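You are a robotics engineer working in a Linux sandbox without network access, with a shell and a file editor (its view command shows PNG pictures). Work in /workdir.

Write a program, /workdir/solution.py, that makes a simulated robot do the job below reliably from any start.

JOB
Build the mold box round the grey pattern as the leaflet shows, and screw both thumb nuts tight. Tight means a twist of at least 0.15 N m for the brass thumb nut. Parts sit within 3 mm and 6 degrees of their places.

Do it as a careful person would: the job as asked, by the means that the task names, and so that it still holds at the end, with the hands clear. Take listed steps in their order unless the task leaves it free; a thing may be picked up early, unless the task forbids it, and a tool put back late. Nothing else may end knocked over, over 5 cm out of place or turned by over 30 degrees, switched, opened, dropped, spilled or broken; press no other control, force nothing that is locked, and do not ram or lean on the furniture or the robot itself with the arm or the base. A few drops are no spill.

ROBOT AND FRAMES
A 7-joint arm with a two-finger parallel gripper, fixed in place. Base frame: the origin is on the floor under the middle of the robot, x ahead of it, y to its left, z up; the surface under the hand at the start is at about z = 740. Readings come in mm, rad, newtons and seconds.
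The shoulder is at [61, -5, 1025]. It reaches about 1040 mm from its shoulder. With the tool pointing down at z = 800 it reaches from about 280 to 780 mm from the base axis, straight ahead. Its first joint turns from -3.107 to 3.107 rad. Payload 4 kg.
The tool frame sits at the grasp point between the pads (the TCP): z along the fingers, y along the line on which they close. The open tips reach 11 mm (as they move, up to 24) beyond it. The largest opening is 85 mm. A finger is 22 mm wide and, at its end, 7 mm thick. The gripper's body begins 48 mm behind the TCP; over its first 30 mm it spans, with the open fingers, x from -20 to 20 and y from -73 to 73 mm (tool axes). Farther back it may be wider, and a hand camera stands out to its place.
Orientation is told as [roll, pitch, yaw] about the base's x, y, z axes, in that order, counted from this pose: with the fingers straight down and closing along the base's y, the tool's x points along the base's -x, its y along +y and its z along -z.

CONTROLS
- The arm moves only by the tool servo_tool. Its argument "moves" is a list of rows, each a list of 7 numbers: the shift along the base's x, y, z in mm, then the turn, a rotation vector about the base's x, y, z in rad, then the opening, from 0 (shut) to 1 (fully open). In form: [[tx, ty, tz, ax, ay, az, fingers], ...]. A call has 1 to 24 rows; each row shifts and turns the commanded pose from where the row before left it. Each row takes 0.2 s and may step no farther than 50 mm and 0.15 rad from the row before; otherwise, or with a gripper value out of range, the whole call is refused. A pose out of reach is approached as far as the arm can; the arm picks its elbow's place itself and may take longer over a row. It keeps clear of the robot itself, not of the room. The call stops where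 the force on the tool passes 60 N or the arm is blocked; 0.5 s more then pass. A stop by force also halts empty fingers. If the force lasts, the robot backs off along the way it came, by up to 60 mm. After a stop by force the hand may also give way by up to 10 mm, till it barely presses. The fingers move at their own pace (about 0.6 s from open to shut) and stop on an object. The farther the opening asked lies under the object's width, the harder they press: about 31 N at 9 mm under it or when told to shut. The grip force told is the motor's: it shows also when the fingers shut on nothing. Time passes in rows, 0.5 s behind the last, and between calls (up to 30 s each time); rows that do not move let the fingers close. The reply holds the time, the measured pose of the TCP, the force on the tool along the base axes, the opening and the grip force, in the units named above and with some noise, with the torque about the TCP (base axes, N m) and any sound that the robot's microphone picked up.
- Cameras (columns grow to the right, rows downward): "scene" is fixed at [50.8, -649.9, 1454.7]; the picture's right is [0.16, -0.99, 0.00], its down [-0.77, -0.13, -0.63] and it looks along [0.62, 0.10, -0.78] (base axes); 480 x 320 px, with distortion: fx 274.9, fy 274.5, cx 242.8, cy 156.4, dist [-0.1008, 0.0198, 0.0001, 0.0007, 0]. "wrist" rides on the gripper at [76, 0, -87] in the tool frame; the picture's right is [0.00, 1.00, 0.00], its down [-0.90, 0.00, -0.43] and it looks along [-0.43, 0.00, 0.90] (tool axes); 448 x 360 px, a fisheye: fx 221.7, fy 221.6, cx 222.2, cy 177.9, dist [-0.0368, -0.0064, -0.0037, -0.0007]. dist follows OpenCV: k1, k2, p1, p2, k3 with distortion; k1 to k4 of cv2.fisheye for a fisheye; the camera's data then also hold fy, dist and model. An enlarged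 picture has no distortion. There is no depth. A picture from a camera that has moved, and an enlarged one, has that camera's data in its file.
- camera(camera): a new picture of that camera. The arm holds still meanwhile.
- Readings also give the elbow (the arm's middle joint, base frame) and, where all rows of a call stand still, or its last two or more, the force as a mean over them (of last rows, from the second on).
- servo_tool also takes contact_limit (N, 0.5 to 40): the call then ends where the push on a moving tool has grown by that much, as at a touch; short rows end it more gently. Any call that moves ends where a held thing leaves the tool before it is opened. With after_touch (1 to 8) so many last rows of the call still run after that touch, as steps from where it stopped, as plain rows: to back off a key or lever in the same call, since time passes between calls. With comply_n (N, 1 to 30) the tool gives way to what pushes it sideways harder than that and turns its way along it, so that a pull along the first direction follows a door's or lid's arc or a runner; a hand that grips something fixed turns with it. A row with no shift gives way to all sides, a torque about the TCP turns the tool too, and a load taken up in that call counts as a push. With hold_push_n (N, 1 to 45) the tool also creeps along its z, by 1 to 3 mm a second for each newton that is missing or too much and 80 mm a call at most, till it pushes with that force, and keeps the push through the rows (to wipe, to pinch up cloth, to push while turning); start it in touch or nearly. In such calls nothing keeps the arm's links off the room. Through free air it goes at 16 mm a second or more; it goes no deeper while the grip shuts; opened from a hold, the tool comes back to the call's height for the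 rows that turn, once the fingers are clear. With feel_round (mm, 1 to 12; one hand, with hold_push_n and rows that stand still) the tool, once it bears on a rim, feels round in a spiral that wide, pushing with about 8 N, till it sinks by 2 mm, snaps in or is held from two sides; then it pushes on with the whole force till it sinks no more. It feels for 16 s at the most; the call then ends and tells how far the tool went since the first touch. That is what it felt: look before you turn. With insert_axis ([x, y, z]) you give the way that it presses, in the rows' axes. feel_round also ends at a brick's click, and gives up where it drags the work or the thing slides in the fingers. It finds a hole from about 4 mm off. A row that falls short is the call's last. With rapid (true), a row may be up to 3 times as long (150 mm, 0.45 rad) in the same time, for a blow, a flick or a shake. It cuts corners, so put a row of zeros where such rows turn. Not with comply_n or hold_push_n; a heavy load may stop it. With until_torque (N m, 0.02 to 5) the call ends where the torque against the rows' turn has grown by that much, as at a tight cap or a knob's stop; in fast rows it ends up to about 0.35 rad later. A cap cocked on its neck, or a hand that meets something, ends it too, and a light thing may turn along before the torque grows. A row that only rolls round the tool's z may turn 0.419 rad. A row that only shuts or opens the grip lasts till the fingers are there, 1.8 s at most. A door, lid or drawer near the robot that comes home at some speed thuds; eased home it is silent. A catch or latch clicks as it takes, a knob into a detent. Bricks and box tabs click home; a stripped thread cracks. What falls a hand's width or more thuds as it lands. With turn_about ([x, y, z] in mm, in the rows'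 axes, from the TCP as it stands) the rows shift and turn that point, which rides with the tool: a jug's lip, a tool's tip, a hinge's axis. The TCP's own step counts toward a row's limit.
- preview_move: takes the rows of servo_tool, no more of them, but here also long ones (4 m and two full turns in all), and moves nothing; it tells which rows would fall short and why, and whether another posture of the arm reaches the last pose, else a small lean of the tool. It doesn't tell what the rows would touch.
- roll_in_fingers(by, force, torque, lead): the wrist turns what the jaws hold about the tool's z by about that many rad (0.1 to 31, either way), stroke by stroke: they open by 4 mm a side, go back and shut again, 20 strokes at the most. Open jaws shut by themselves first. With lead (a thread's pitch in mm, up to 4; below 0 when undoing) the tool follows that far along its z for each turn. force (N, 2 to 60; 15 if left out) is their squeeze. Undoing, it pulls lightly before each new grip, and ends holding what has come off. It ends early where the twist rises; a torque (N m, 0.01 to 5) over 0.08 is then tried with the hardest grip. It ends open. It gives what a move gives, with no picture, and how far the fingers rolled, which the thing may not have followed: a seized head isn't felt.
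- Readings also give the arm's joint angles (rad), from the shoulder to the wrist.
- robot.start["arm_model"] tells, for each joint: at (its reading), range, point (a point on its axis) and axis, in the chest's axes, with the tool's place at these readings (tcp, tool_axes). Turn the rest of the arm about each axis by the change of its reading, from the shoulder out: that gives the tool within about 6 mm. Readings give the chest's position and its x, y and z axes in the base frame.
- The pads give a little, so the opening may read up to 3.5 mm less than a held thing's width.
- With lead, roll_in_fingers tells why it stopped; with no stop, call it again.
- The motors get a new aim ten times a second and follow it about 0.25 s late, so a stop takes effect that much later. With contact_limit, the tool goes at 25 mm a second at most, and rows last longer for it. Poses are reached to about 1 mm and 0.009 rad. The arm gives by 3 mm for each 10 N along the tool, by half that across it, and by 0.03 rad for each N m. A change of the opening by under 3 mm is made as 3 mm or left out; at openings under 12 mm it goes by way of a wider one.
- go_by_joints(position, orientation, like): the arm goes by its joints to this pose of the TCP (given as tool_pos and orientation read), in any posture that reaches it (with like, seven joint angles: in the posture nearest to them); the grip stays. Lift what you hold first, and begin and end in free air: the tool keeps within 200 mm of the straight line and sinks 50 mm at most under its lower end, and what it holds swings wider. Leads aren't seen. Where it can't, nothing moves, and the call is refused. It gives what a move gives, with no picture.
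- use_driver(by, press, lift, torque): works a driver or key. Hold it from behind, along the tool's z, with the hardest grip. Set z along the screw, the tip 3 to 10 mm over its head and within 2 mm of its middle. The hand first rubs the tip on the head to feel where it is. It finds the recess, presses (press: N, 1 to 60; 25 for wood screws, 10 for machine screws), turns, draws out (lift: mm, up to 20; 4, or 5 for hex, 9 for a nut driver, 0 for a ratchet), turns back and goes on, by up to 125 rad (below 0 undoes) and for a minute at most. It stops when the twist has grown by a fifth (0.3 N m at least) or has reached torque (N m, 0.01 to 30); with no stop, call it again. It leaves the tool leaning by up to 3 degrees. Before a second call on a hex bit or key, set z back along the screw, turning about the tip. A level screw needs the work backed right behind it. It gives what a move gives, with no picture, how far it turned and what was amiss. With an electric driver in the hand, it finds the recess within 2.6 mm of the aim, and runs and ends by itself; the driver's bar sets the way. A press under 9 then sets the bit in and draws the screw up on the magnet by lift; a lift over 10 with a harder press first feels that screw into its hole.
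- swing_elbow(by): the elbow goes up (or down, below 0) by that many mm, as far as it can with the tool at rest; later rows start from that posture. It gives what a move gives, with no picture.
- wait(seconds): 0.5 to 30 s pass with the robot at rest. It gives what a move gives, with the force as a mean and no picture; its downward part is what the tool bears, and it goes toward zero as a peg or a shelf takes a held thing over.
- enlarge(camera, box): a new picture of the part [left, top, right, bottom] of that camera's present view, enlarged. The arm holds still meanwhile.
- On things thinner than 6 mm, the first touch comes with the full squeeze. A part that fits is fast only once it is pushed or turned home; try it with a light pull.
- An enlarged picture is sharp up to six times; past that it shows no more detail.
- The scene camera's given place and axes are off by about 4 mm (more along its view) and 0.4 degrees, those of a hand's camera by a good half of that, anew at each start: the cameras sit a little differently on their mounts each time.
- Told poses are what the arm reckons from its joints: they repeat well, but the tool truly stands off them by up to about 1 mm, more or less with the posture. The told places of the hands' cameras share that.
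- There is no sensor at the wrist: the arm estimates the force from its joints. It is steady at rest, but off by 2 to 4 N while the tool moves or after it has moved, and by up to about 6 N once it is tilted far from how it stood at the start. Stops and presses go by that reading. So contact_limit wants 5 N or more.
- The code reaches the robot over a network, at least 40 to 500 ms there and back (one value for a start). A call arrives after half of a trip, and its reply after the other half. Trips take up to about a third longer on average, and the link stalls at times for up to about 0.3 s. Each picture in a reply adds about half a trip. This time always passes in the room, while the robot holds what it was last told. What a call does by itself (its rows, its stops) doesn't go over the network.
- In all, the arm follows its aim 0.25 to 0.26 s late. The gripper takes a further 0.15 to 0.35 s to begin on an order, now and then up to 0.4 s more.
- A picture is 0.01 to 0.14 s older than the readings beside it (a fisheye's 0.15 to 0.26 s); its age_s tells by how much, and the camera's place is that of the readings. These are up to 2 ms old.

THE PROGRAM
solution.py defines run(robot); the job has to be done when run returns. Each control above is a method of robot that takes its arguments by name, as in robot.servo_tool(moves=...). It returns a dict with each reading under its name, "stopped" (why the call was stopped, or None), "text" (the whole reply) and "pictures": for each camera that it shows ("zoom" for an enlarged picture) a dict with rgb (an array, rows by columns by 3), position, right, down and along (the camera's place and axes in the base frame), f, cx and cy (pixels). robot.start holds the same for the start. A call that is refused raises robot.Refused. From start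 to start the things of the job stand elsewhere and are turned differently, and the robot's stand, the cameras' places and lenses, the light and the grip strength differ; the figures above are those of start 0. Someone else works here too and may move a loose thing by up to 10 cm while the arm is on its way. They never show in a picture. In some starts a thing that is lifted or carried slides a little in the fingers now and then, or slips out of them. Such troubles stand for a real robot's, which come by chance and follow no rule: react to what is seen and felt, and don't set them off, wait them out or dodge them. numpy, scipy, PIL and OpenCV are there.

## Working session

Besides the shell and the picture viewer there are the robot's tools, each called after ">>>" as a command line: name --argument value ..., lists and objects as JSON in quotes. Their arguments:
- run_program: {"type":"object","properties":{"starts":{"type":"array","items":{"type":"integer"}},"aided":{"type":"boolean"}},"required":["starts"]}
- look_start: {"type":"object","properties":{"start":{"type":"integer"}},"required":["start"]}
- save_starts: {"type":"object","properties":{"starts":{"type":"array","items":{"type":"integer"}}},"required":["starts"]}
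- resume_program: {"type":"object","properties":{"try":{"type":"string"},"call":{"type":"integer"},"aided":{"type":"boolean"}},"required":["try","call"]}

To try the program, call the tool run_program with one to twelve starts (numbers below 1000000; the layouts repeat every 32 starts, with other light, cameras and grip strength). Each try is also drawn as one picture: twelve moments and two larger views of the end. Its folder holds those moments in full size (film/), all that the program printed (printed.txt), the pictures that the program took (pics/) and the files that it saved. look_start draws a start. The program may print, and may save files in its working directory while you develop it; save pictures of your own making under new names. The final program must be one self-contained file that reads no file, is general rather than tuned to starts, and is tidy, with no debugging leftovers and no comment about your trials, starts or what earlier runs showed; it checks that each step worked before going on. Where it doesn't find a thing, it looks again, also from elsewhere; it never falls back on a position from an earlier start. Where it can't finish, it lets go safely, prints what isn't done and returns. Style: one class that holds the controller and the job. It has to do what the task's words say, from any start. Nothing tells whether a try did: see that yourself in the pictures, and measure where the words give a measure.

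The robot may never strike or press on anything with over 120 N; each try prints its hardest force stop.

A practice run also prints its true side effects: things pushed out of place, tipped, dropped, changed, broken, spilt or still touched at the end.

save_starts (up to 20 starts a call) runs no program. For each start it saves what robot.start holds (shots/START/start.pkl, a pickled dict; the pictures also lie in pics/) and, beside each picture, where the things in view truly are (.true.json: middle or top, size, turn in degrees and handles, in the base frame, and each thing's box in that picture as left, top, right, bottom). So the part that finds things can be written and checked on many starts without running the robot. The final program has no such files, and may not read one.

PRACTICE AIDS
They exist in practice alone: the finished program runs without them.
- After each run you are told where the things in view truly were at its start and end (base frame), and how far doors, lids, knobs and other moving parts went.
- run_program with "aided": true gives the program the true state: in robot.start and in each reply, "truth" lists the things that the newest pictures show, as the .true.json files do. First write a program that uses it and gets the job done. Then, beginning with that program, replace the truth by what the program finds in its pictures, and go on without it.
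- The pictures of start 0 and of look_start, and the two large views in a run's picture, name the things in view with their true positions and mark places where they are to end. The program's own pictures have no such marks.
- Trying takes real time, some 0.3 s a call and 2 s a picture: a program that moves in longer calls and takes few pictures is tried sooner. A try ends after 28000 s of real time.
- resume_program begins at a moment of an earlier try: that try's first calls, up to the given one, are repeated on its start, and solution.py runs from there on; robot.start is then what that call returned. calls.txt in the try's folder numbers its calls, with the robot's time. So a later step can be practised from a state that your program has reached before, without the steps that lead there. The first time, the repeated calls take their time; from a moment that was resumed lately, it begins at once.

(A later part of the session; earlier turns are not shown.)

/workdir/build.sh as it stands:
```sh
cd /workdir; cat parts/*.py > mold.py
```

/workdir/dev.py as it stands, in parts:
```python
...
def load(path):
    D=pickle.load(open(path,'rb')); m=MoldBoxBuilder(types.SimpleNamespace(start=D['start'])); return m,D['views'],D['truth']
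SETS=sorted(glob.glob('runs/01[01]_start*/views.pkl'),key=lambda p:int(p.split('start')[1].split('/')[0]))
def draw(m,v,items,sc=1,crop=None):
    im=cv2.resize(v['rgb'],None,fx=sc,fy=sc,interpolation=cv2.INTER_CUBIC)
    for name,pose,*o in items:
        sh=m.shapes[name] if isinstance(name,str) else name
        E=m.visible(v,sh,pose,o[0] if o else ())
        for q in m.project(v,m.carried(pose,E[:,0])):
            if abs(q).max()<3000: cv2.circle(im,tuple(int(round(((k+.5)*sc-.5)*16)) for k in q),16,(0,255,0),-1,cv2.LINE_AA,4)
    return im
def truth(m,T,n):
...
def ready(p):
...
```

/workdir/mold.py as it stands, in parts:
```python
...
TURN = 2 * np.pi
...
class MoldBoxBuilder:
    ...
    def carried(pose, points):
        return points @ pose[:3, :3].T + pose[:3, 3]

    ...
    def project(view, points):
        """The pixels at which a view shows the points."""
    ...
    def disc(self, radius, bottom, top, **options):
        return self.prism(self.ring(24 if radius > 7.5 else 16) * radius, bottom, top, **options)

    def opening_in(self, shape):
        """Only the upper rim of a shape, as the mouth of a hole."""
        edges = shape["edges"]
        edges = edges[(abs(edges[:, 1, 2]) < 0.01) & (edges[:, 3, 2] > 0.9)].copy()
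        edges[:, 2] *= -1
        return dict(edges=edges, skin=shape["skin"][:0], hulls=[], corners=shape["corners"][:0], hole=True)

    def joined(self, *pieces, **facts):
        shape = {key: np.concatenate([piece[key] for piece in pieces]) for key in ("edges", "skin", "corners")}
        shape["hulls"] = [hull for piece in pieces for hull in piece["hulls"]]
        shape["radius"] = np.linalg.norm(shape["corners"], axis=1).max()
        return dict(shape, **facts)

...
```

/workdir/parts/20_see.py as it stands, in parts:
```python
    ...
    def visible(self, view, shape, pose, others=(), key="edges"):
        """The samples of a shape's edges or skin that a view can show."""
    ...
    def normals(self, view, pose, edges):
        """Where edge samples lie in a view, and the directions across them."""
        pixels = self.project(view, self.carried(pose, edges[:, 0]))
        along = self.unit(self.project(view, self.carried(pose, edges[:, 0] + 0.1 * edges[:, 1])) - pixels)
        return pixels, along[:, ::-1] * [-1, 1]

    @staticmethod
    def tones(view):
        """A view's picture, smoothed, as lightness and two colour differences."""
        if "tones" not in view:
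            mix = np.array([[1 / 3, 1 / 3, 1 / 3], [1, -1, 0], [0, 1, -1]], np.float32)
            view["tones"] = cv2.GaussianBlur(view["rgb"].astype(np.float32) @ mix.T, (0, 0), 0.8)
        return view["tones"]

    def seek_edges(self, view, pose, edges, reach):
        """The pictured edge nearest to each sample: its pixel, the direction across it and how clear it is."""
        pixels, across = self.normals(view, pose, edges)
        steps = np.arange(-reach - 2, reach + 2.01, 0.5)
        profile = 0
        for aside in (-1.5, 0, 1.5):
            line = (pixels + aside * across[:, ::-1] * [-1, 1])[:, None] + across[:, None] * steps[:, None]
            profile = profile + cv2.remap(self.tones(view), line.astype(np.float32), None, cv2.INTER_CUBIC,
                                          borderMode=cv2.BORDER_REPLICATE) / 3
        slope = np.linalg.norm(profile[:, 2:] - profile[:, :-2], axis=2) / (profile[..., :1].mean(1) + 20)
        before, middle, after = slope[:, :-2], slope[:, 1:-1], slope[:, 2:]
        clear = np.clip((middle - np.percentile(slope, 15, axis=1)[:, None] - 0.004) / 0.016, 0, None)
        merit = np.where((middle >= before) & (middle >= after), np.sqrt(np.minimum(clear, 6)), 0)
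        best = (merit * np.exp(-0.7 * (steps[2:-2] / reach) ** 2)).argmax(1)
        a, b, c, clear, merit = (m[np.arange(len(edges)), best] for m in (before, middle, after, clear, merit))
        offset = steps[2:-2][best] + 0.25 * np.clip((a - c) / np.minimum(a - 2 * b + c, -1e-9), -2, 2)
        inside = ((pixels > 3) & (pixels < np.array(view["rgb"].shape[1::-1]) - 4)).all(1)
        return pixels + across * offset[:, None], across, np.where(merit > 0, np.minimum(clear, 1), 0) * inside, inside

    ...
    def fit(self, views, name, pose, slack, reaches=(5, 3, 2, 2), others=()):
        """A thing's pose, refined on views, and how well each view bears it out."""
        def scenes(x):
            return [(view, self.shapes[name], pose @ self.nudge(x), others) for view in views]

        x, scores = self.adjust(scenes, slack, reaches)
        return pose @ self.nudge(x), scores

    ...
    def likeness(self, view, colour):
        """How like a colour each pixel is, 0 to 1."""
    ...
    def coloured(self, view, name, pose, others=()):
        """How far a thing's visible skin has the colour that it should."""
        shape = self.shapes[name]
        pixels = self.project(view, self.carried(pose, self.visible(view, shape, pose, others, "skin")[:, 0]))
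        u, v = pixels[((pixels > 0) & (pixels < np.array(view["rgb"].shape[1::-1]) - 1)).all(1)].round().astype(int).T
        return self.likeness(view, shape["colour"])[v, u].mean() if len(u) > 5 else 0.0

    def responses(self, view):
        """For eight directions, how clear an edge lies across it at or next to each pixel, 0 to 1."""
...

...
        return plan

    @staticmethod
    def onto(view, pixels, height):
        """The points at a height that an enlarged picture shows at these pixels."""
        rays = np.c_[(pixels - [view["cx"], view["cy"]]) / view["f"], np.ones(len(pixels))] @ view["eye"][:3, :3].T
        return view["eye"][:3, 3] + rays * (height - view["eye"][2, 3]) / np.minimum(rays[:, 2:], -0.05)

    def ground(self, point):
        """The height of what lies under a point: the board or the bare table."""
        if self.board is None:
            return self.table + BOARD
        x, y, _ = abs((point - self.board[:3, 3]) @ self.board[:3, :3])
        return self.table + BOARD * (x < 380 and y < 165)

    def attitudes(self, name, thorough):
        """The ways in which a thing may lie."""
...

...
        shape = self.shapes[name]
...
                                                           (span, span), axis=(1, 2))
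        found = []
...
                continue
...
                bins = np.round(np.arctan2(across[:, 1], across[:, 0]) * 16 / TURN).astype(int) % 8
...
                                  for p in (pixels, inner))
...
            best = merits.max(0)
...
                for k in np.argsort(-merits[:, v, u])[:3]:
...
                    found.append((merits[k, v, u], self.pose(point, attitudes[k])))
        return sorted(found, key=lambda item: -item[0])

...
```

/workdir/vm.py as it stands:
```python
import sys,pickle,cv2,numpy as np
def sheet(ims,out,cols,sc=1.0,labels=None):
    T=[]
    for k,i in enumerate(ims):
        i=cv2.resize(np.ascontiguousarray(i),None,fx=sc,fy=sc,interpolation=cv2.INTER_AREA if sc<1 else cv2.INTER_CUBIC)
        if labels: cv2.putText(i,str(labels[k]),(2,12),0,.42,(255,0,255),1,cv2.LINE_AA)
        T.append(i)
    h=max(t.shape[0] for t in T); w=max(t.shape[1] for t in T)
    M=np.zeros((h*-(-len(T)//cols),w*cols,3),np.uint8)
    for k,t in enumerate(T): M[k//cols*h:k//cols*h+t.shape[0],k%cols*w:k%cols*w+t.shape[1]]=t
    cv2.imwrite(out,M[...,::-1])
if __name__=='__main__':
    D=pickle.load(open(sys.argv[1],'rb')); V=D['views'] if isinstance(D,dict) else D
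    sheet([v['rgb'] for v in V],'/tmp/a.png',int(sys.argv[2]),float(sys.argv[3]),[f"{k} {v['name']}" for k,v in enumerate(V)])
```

View /tmp/a.png

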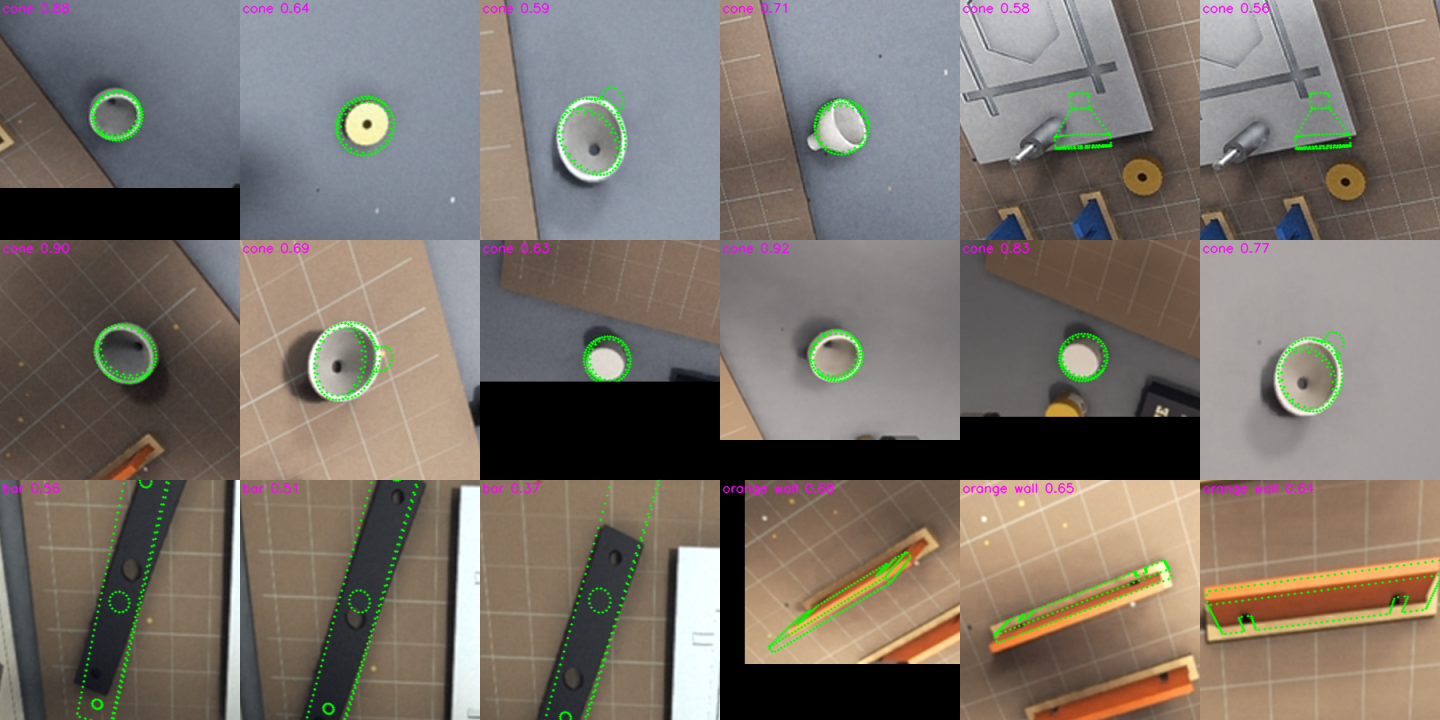

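```bash
cd /workdir && python - <<'E'
s=open('parts/20_see.py').read()
a=s.index("    @staticmethod\n    def resized"); b=s.index("    @staticmethod\n    def onto")
s=s[:a]+'''    def overhead(self, view, middle, scale, size):
        """A view redrawn as if it looked straight down, with a point in its middle, at so many pixels to a mm."""
        eye = self.pose(view["eye"][:3, 3], np.diag([1.0, -1.0, -1.0]))
        plan = dict(eye=eye, f=scale * (eye[2, 3] - middle[2]), cx=0.0, cy=0.0)
        plan["cx"], plan["cy"] = size // 2 - self.project(plan, middle[None])[0]
        grid = np.indices((size, size)).T.reshape(-1, 2)
        pixels = self.project(view, self.onto(plan, grid, middle[2])).astype(np.float32).reshape(size, size, 2)
        shrink = np.linalg.norm(pixels[size // 2, size // 2 + 1] - pixels[size // 2, size // 2])
        smooth = cv2.GaussianBlur(view["rgb"], (0, 0), max(0.01, 0.45 * (shrink - 1)))
        plan["rgb"] = cv2.remap(smooth, pixels, None, cv2.INTER_CUBIC, borderMode=cv2.BORDER_REPLICATE)
        plan["seen"] = ((pixels > 2) & (pixels < np.array(smooth.shape[1::-1]) - 3)).all(2)
        return plan

'''+s[b:]
a=s.index("    def match(")
s=s[:a]+'''    def match(self, view, name, attitudes, middle, within):
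        """The poses near a point at which a thing's outline and colour suit a view, with their merits."""
        shape = self.shapes[name]
        sharpness = view["f"] / np.linalg.norm(middle - view["eye"][:3, 3])
        scale = min(1.1 * sharpness, np.clip(36 / shape["radius"], 0.6, 1.7))
        count = int(np.ceil(2 * within / np.clip(2.4 * shape["radius"], 56, 110)))
        span = 2 * int(within * scale / count) + 2
        rim = int(1.6 * shape["radius"] * scale) + 4
        plan = self.overhead(view, middle, scale, count * span + 2 * rim)
        like = self.likeness(plan, shape["colour"])
        maps = [cv2.GaussianBlur(m, (0, 0), 0.7) for m in self.responses(plan)] + [like]
        windows = np.lib.stride_tricks.sliding_window_view(np.where(plan["seen"], maps, 0.2).astype(np.float32),
                                                           (span, span), axis=(1, 2))
        found = []
        for corner in rim + span * np.indices((count, count)).T.reshape(-1, 2):
            if (like * plan["seen"])[corner[1]:corner[1] + span, corner[0]:corner[0] + span].max() < 0.4:
                continue
            centre = (corner + span // 2)[None]
            floor = self.ground(self.onto(plan, centre, middle[2])[0])
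            heights, merits = [floor - (shape["corners"] @ axes[2]).min() for axes in attitudes], []
            for axes, height in zip(attitudes, heights):
                pose = self.pose(self.onto(plan, centre, height)[0], axes)
                edges, skin = self.visible(plan, shape, pose), self.visible(plan, shape, pose, key="skin")
                pixels, across = self.normals(plan, pose, edges[::len(edges) // 120 + 1])
                bins = np.round(np.arctan2(across[:, 1], across[:, 0]) * 16 / TURN).astype(int) % 8
                weights = np.bincount(bins)[bins].astype(np.float32) ** -0.4
                inner = self.project(plan, self.carried(pose, skin[::len(skin) // 30 + 1, 0]))
                (u, v), (i, j) = (np.clip(p.round().astype(int) - span // 2, 0, len(like) - span).T
                                  for p in (pixels, inner))
                merits.append(np.tensordot(weights / weights.sum(), windows[bins, v, u], 1)
                              * (0.2 + 0.8 * windows[8, j, i].mean(0)))
            merits = np.array(merits, np.float32)
            best = merits.max(0)
            for v, u in np.argwhere((best == cv2.dilate(best, np.ones((5, 5)))) & (best > 0.2)):
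                for k in np.argsort(-merits[:, v, u])[:3]:
                    point = self.onto(plan, (corner + [u, v])[None], heights[k])[0]
                    found.append((merits[k, v, u], self.pose(point, attitudes[k])))
        return sorted(found, key=lambda item: -item[0])

    def merit(self, views, name, pose, scores, others=()):
        """How well the worst of the views bears out a thing's edges and colour."""
        return min(score * min(1.0, 0.2 + 1.2 * self.coloured(view, name, pose, others))
                   for view, score in zip(views, scores))

    def spot(self, view, name, middle, within, thorough=False):
        """The poses, fitted to one view, at which a thing may lie near a point, with their merits, the best first."""
        lean = 0.12 if name in ("nut", "cone", "pattern") else 0.01
        slack = [3, 3, 3, lean, lean, 0.08] if lean > 0.1 else [3, 3, 0.7, lean, lean, 0.05]
        tried, found = [], []
        for _, pose in self.match(view, name, self.attitudes(name, thorough), middle, within):
            if len(tried) == 14:
                break
            if sum(np.linalg.norm(pose[:3, 3] - point) < 12 for point in tried) < (7 if thorough else 3):
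                tried.append(pose[:3, 3])
                reach = np.clip(4 * view["f"] / np.linalg.norm(pose[:3, 3] - view["eye"][:3, 3]) / 2, 3, 8)
                pose, scores = self.fit([view], name, pose, slack, (reach, reach * 0.6, 2, 2), self.fingers_in(view))
                found.append((self.merit([view], name, pose, scores, self.fingers_in(view)), pose))
        return sorted(found, key=lambda item: -item[0])

    def fingers_in(self, view):
        return []
'''
open('parts/20_see.py','w').write(s)
E
sh build.sh
cat > t4.py <<'E'
from dev import *
names=sys.argv[1].split(',')
for p in SETS:
    m,V,T=ready(p); ov=[v for v in V if v['name']=='over']; line=p.split('/')[1][4:].ljust(8)
    for name in names:
        t=time.time(); F=[]
        for v in ov: F+=m.spot(v,name,m.onto(v,np.array([[224,224]]),750)[0],200)
        F.sort(key=lambda f:-f[0]); K=[]
        for s,P in F:
            if all(np.linalg.norm((P-Q)[:2,3])>28 for _,Q in K): K.append((s,P))
            if len(K)>4: break
        G=[P for P,_ in truth(m,T,name)]
        d=lambda P:min(np.linalg.norm((P-g)[:2,3]) for g in G)
        line+=' | '+name[:4]+' '+' '.join('%d'%(s*100)+('(%d)'%d(P) if d(P)<28 else '') for s,P in K[:4])+' %.0fs'%(time.time()-t)
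    print(line,flush=True)
E
export OMP_NUM_THREADS=1; python t4.py "base,pattern,cone" > /tmp/o1 & python t4.py "blue wall,orange wall,bar,nut" > /tmp/o2; wait; cat /tmp/o1 /tmp/o2
```

```text
start0   | base 92(0) 46 39 35 9s | patt 87 70(1) 60 52 6s | cone 80(0) 62 59 55 7s
start1   | base 92(0) 54 39 37 9s | patt 84 83(1) 62 59 6s | cone 93(1) 62 56 55 8s
start2   | base 88(0) 50 46 44 9s | patt 98(1) 77 57 53 6s | cone 71 67 65 64(0) 8s
start3   | base 87(0) 44 39 38 9s | patt 84(1) 80 59 56 6s | cone 89(0) 70 66 61 8s
start7   | base 91(1) 50 44 43 9s | patt 91(1) 85 59 54 6s | cone 71 69(1) 67 65 7s
start8   | base 89(0) 43 41 40 8s | patt 84(4) 61 54 54 5s | cone 93(1) 71 62 61 6s
start11  | base 88(1) 39 38 35 7s | patt 74(1) 58 56 52 6s | cone 91(0) 59 56 56 8s
start36  | base 89(0) 46 38 38 9s | patt 96(0) 90 61 57 6s | cone 92(0) 71 60 58 8s
start37  | base 90(1) 48 47 43 8s | patt 90 77(1) 60 54 5s | cone 94(0) 63 55 54 8s
start38  | base 91(0) 47 41 39 8s | patt 93 83(0) 67 58 5s | cone 94(1) 67 66 61 8s
start0   | blue 81(1) 78(1) 47 33 1s | oran 87(0) 66(20) 60 42 3s | bar 83(0) 47 41 40 2s | nut 88(0) 88(1) 68 65 6s
start1   | blue 84(1) 83(0) 43 1s | oran 91(0) 86(1) 82 43 2s | bar 85(1) 53 50 48 2s | nut 89(0) 87(2) 69 66 8s
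start2   | blue 81(1) 52(3) 30 24 1s | oran 92(0) 83(0) 69 47 2s | bar 84(1) 50 47 1s | nut 94(1) 83(1) 63 61 7s
start3   | blue 78(0) 68(1) 66 44 1s | oran 86(0) 83(0) 47 45 2s | bar 95(0) 51 45 33 2s | nut 82(2) 62(0) 61 56 9s
start7   | blue 94(0) 64(18) 45(10) 22 1s | oran 84(0) 66 60 49 3s | bar 85(1) 55 55 49 2s | nut 90(0) 87(2) 75 65 8s
start8   | blue 94(0) 83(1) 28 25 1s | oran 92(0) 84(1) 74 49 2s | bar 74(1) 50 49 45 2s | nut 87(1) 86(0) 62 58 7s
start11  | blue 75(0) 60(23) 42(13) 34 1s | oran 83(0) 59 57(3) 50 2s | bar 89(0) 45 43 42 2s | nut 91(0) 58 54(1) 52 5s
start36  | blue 67(11) 67(0) 61 33 1s | oran 94(0) 86(0) 55 46 2s | bar 95(0) 54 44 40 2s | nut 86(0) 84(1) 66 65 7s
start37  | blue 90(0) 89(1) 23 20 1s | oran 86(1) 83(0) 53 52 2s | bar 81(1) 46 42 38 2s | nut 88(2) 69(2) 63 62 6s
start38  | blue 86(0) 71(0) 31 30 1s | oran 92(0) 88(0) 63 49 2s | bar 88(0) 53 40 36 2s | nut 85(0) 85(1) 78 66 5s
```

```bash
cd /workdir && python - <<'E'
s=open('parts/20_see.py').read()
a=s.index("        profile = 0\n"); b=s.index("        before, middle, after =")
s=s[:a]+'''        line = pixels[:, None] + across[:, None] * steps[:, None]
        left, centre, right = (cv2.remap(self.tones(view), (line + aside * across[:, None, ::-1] * [-1, 1]).astype(np.float32),
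                                         None, cv2.INTER_CUBIC, borderMode=cv2.BORDER_REPLICATE) for aside in (-1.5, 0, 1.5))
        profile = (left + centre + right) / 3
        rise = np.linalg.norm(profile[:, 2:] - profile[:, :-2], axis=2)
        askew = (np.linalg.norm(right - left, axis=2)[:, 1:-1] / 3 / (rise + 1))[:, 1:-1]
        slope = rise / (profile[..., :1].mean(1) + 20)
'''+s[b:]
s=s.replace("        merit = np.where((middle >= before) & (middle >= after), np.sqrt(np.minimum(clear, 6)), 0)\n",
"        true = np.exp(-(askew / 0.55) ** 4) * ((middle >= before) & (middle >= after))\n        merit = np.sqrt(np.minimum(clear, 6)) * true\n")
s=s.replace("a, b, c, clear, merit = (m[np.arange(len(edges)), best] for m in (before, middle, after, clear, merit))","a, b, c, clear, true = (m[np.arange(len(edges)), best] for m in (before, middle, after, clear, true))")
s=s.replace("np.where(merit > 0, np.minimum(clear, 1), 0) * inside","np.minimum(clear, 1) * true * inside")
open('parts/20_see.py','w').write(s)
E
sh build.sh
cat > t6.py <<'E'
from dev import *
names=sys.argv[1].split(','); ims=[];lab=[];R={}
for p in SETS:
    m,V,T=ready(p); line=p.split('/')[1][4:].ljust(8)
    for name in names:
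        vs=[v for v in V if v['name']==name.split()[0]]; G=truth(m,T,name); t=time.time()
        for k in range(0,len(vs),2):
            g,tilt=G[k//2]; pair=vs[k:k+2]
            F=[m.spot(v,name,g[:3,3]+[6,-5,0],24,True) for v in pair]
            C=[]
            for _,P in sum([f[:4] for f in F],[]):
                Q,s=m.fit(pair,name,P,[3,3,3,.1,.1,.1],(10,6,3,2,2)); C.append((m.merit(pair,name,Q,s),Q,s))
            C.sort(key=lambda c:-c[0]); q,Q,s=C[0]
            tl=lambda P:np.degrees(np.arccos(P[2,2]))
            line+=' | %s t%d '%(name[:4],tilt)+' '.join('%d/t%d'%(f[0][0]*100,tl(f[0][1])) for f in F)+' -> %d t%.1f d%.1f dz%.1f'%(q*100,tl(Q),np.linalg.norm((Q-g)[:2,3]),(Q-g)[2,3])
            R[p,name,k]=Q
            if tilt>3 or p==SETS[0] or q<.7:
                for v in pair:
                    im=draw(m,v,[(name,Q)],1); ims.append(im[70:370,70:370] if len(pair)>1 else im); lab.append('%s %.2f'%(p.split('/')[1][4:],q))
        line+=' %.0fs'%(time.time()-t)
    print(line,flush=True)
pickle.dump(R,open('/tmp/R%s.pkl'%sys.argv[2],'wb'))
sheet(ims,'/tmp/%s.png'%sys.argv[2],6,1,lab)
E
export OMP_NUM_THREADS=1; python t6.py "pattern,cone" a > /tmp/o1 & python t6.py "nut,bar,blue wall,orange wall" b > /tmp/o2; wait; cat /tmp/o1 /tmp/o2
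```

```text
start0   | patt t19 44/t9 39/t3 -> 29 t8.8 d1.0 dz-6.0 0s | cone t0 76/t0 62/t46 -> 52 t1.1 d0.7 dz0.5 1s
start1   | patt t0 83/t0 84/t1 -> 60 t1.1 d1.3 dz-0.3 0s | cone t0 79/t0 57/t48 -> 64 t0.9 d0.4 dz1.1 1s
start2   | patt t0 68/t0 82/t0 -> 44 t1.4 d1.3 dz-0.1 0s | cone t66 36/t68 54/t65 -> 50 t65.6 d0.5 dz1.2 1s
start3   | patt t0 66/t0 79/t0 -> 47 t2.1 d0.3 dz-0.1 0s | cone t0 57/t45 76/t0 -> 63 t0.8 d0.7 dz1.1 1s
start7   | patt t0 80/t0 86/t0 -> 61 t1.7 d0.6 dz-0.0 0s | cone t65 37/t97 43/t65 -> 38 t66.0 d0.2 dz1.7 1s
start8   | patt t0 83/t0 86/t0 -> 60 t1.0 d1.3 dz-0.7 0s | cone t0 75/t0 39/t48 -> 73 t0.6 d0.6 dz1.5 1s
start11  | patt t0 72/t1 81/t0 -> 68 t1.2 d1.0 dz-0.8 0s | cone t0 74/t0 37/t5 -> 44 t1.1 d0.3 dz0.9 1s
start36  | patt t0 80/t0 74/t1 -> 45 t2.5 d0.4 dz0.4 0s | cone t0 78/t0 58/t48 -> 58 t1.7 d0.6 dz1.5 1s
start37  | patt t0 74/t0 75/t0 -> 52 t2.4 d0.6 dz0.1 1s | cone t0 54/t5 57/t49 -> 34 t5.2 d1.5 dz-0.3 1s
start38  | patt t0 86/t0 78/t0 -> 65 t1.4 d0.4 dz-0.6 0s | cone t0 60/t48 77/t0 -> 58 t0.8 d0.6 dz1.0 1s
start0   | nut t0 87/t1 46/t13 -> 41 t8.6 d1.0 dz0.8 | nut t0 48/t20 90/t0 -> 35 t4.1 d0.7 dz0.8 1s | bar t0 84/t0 -> 91 t3.6 d0.4 dz1.2 0s | blue t0 70/t0 -> 74 t1.4 d1.2 dz-1.1 0s | oran t0 61/t0 -> 66 t2.0 d6.5 dz-0.6 0s
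start1   | nut t0 63/t2 86/t0 -> 60 t2.8 d0.1 dz0.9 | nut t0 47/t13 77/t1 -> 42 t11.1 d1.2 dz0.9 1s | bar t0 89/t0 -> 90 t0.8 d1.2 dz0.4 0s | blue t0 71/t0 -> 72 t0.9 d0.6 dz-0.9 0s | oran t0 57/t0 -> 59 t1.0 d3.8 dz0.7 0s
start2   | nut t0 48/t48 81/t0 -> 46 t6.9 d1.6 dz1.0 | nut t54 70/t53 72/t53 -> 65 t53.2 d1.3 dz0.9 1s | bar t0 75/t0 -> 70 t1.2 d1.0 dz2.2 0s | blue t0 72/t0 -> 75 t1.3 d1.7 dz-1.6 0s | oran t0 79/t0 -> 80 t0.3 d1.6 dz-0.9 0s
start3   | nut t0 94/t0 83/t0 -> 66 t0.9 d1.1 dz1.6 | nut t0 84/t1 80/t0 -> 38 t4.0 d0.7 dz2.1 1s | bar t0 80/t0 -> 75 t1.0 d1.1 dz0.3 0s | blue t0 71/t0 -> 75 t1.3 d0.5 dz-1.3 0s | oran t0 77/t0 -> 78 t0.2 d0.3 dz-0.6 0s
start7   | nut t0 86/t0 77/t0 -> 51 t4.2 d0.4 dz1.4 | nut t14 25/t29 30/t29 -> 46 t11.5 d1.0 dz0.5 1s | bar t0 92/t0 -> 92 t0.7 d0.2 dz0.8 0s | blue t0 68/t0 -> 72 t1.6 d1.5 dz-0.7 0s | oran t0 76/t0 -> 77 t1.0 d0.9 dz-0.4 0s
start8   | nut t0 88/t0 90/t0 -> 18 t33.2 d4.0 dz2.2 | nut t90 66/t89 45/t89 -> 39 t89.7 d0.6 dz1.6 1s | bar t0 89/t0 -> 89 t0.9 d0.7 dz-0.2 0s | blue t0 73/t0 -> 77 t1.1 d0.9 dz-0.9 0s | oran t0 54/t0 -> 56 t0.7 d4.0 dz1.4 0s
start11  | nut t0 88/t0 75/t0 -> 37 t2.0 d1.2 dz1.4 | nut t49 78/t48 69/t49 -> 67 t48.2 d0.3 dz2.0 1s | bar t0 76/t0 -> 83 t5.7 d1.3 dz1.8 0s | blue t0 68/t0 -> 72 t0.9 d1.2 dz-1.3 0s | oran t0 60/t0 -> 68 t2.0 d6.4 dz-1.4 0s
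start36  | nut t0 87/t0 86/t0 -> 51 t3.9 d0.7 dz1.4 | nut t0 80/t0 82/t0 -> 55 t3.3 d0.6 dz0.7 1s | bar t0 86/t0 -> 90 t2.6 d0.9 dz0.2 0s | blue t0 71/t0 -> 73 t0.6 d1.1 dz-1.2 0s | oran t0 55/t0 -> 70 t5.3 d2.1 dz0.6 0s
start37  | nut t0 44/t24 86/t0 -> 36 t6.5 d0.6 dz2.0 | nut t0 87/t0 86/t0 -> 47 t4.6 d0.6 dz1.1 1s | bar t0 91/t0 -> 93 t2.1 d0.4 dz0.8 0s | blue t0 69/t0 -> 74 t1.4 d1.1 dz-1.0 0s | oran t0 77/t0 -> 79 t0.9 d0.4 dz-0.5 0s
start38  | nut t0 92/t0 77/t0 -> 61 t2.1 d0.4 dz1.1 | nut t0 74/t0 86/t0 -> 50 t4.5 d0.2 dz1.0 1s | bar t0 89/t0 -> 79 t5.4 d0.6 dz1.6 0s | blue t0 70/t0 -> 71 t0.8 d0.5 dz-1.4 0s | oran t0 77/t0 -> 78 t0.1 d0.4 dz-0.7 0s
```

View /tmp/a.png

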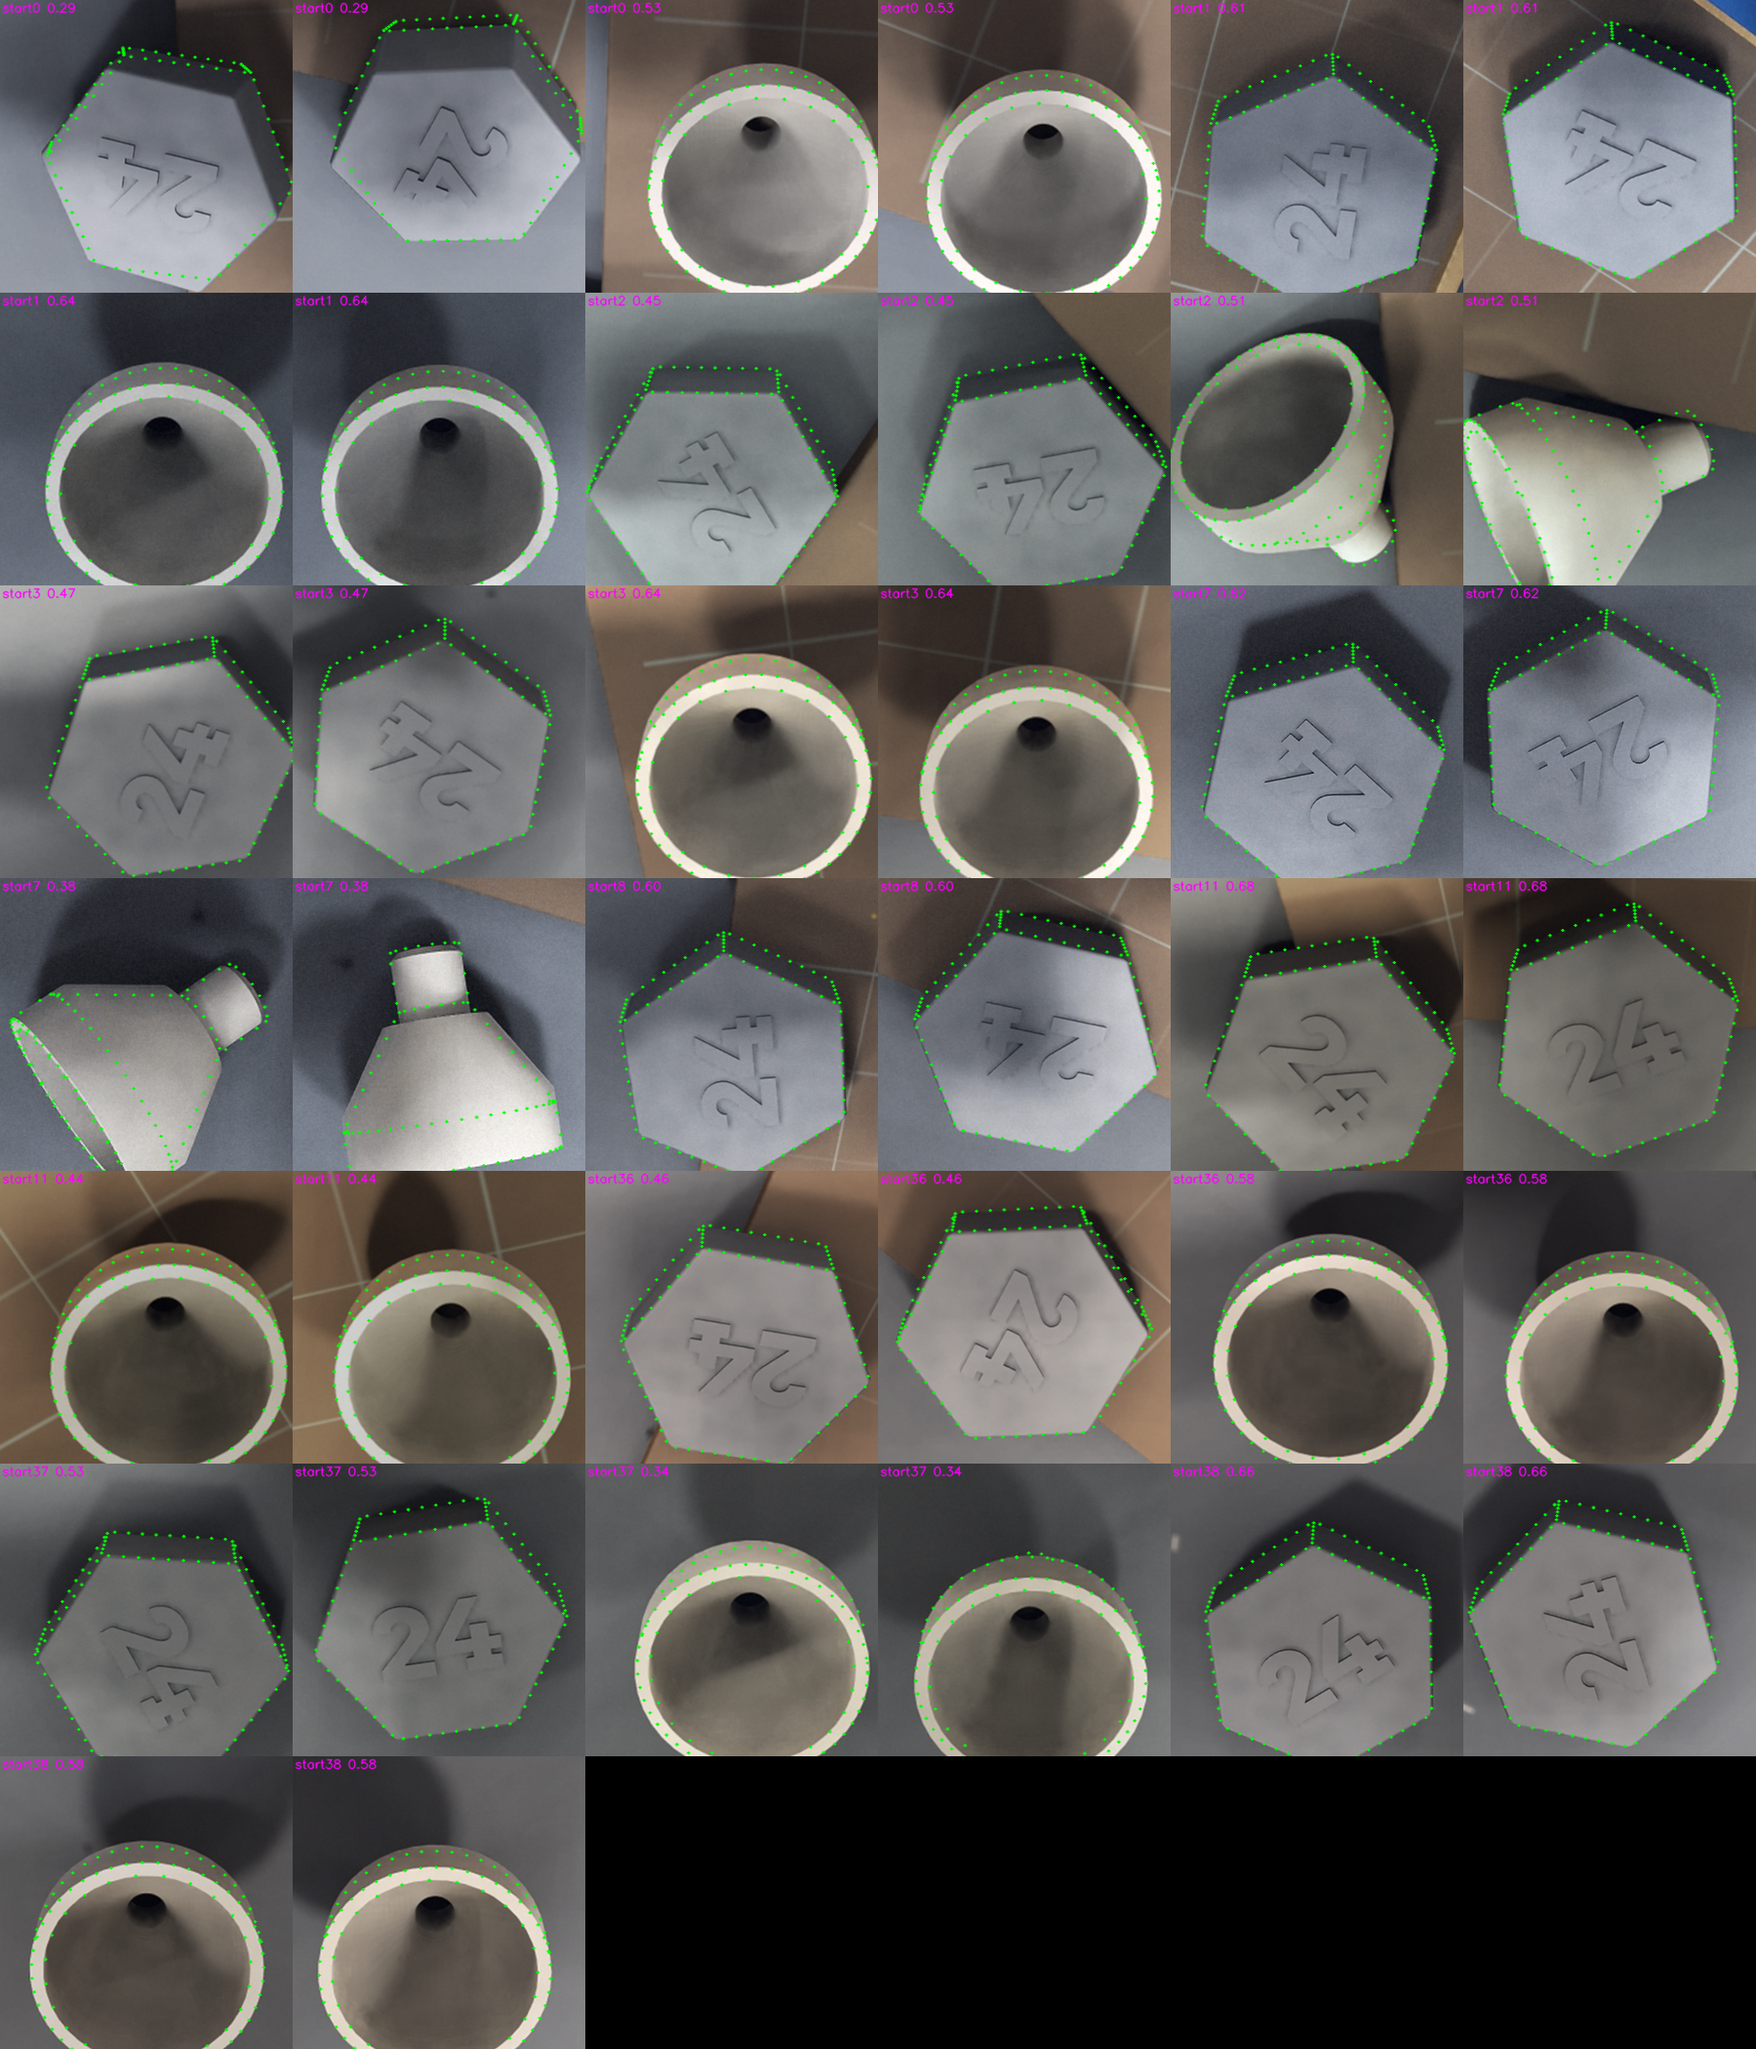

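```bash
cd /workdir && cat > t7.py <<'E'
from dev import *
R={**pickle.load(open('/tmp/Ra.pkl','rb')),**pickle.load(open('/tmp/Rb.pkl','rb'))}
def cone(m,p): return m.joined(m.disc(p[0],p[2],18),m.disc(p[3],p[4],p[2],flare=p[0]/p[3],rims=[0]),m.disc(p[5],p[6],p[4],rims=[0]),m.opening_in(m.disc(p[1],0,18)))
def nut(m,p): return m.joined(m.disc(p[0],p[1],7),m.disc(p[2],p[3],p[1],rims=[0]),m.opening_in(m.disc(p[4],-7,7)))
ims=[]
for name,mk,p0,steps in (('cone',cone,[18,16,8,9,-8,5.7,-17.3],.25),('nut',nut,[13.8,-2,8,-7,3.3],.2)):
    data=[]
    for p in SETS:
        m,V,T=ready(p); vs=[v for v in V if v['name']==name]; G=truth(m,T,name)
        for k in range(0,len(vs),2):
            if G[k//2][1]>3 or p==SETS[1]:
                P=R[p,name,k]
                if G[k//2][1]<3: P=G[k//2][0]
                for v in vs[k:k+2]: data.append([v,P])
    p0=np.array(p0,float)
    def ev(p,upd=False):
        m.shapes[name]=dict(mk(m,p),colour='grey'); tot=0
        for d in data:
            Q,s=m.fit([d[0]],name,d[1],[.7,.7,.7,.04,.04,.04],(8,4,3) if upd else (3,3)); tot+=s[0]
            if upd: d.append(Q)
        return tot/len(data)
    for it in range(3):
        ev(p0,True); data=[[d[0],d[-1]] for d in data]
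        for i in range(len(p0)):
            c=np.arange(-3,4)*steps*(1 if it==0 else .5); sc=[ev(p0+np.eye(len(p0))[i]*x) for x in c]; p0[i]+=c[np.argmax(sc)]
        print(name,p0,ev(p0),flush=True)
    for v,P in data[2:8]: 
        u=m.project(v,P[None,:3,3])[0].astype(int).clip(150,298); ims.append(draw(m,v,[(name,P)])[u[1]-150:u[1]+150,u[0]-150:u[0]+150])
sheet(ims,'/tmp/a.png',6,1)
E
OMP_NUM_THREADS=1 python t7.py
```

```text
cone [ 18.    16.     8.     8.25  -7.25   5.95 -16.8 ] 0.7852641160518389
cone [ 18.    16.     7.88   8.12  -7.25   6.08 -16.8 ] 0.7953005958408347
cone [ 18.    16.     7.88   8.12  -7.25   6.08 -16.8 ] 0.7945669423070069
nut [14.  -2.   7.6 -7.   3.3] 0.8262857214539302
nut [14.1 -2.   7.5 -7.   3.4] 0.8743910663261519
nut [14.1 -2.   7.5 -7.   3.4] 0.8858820084263215
```

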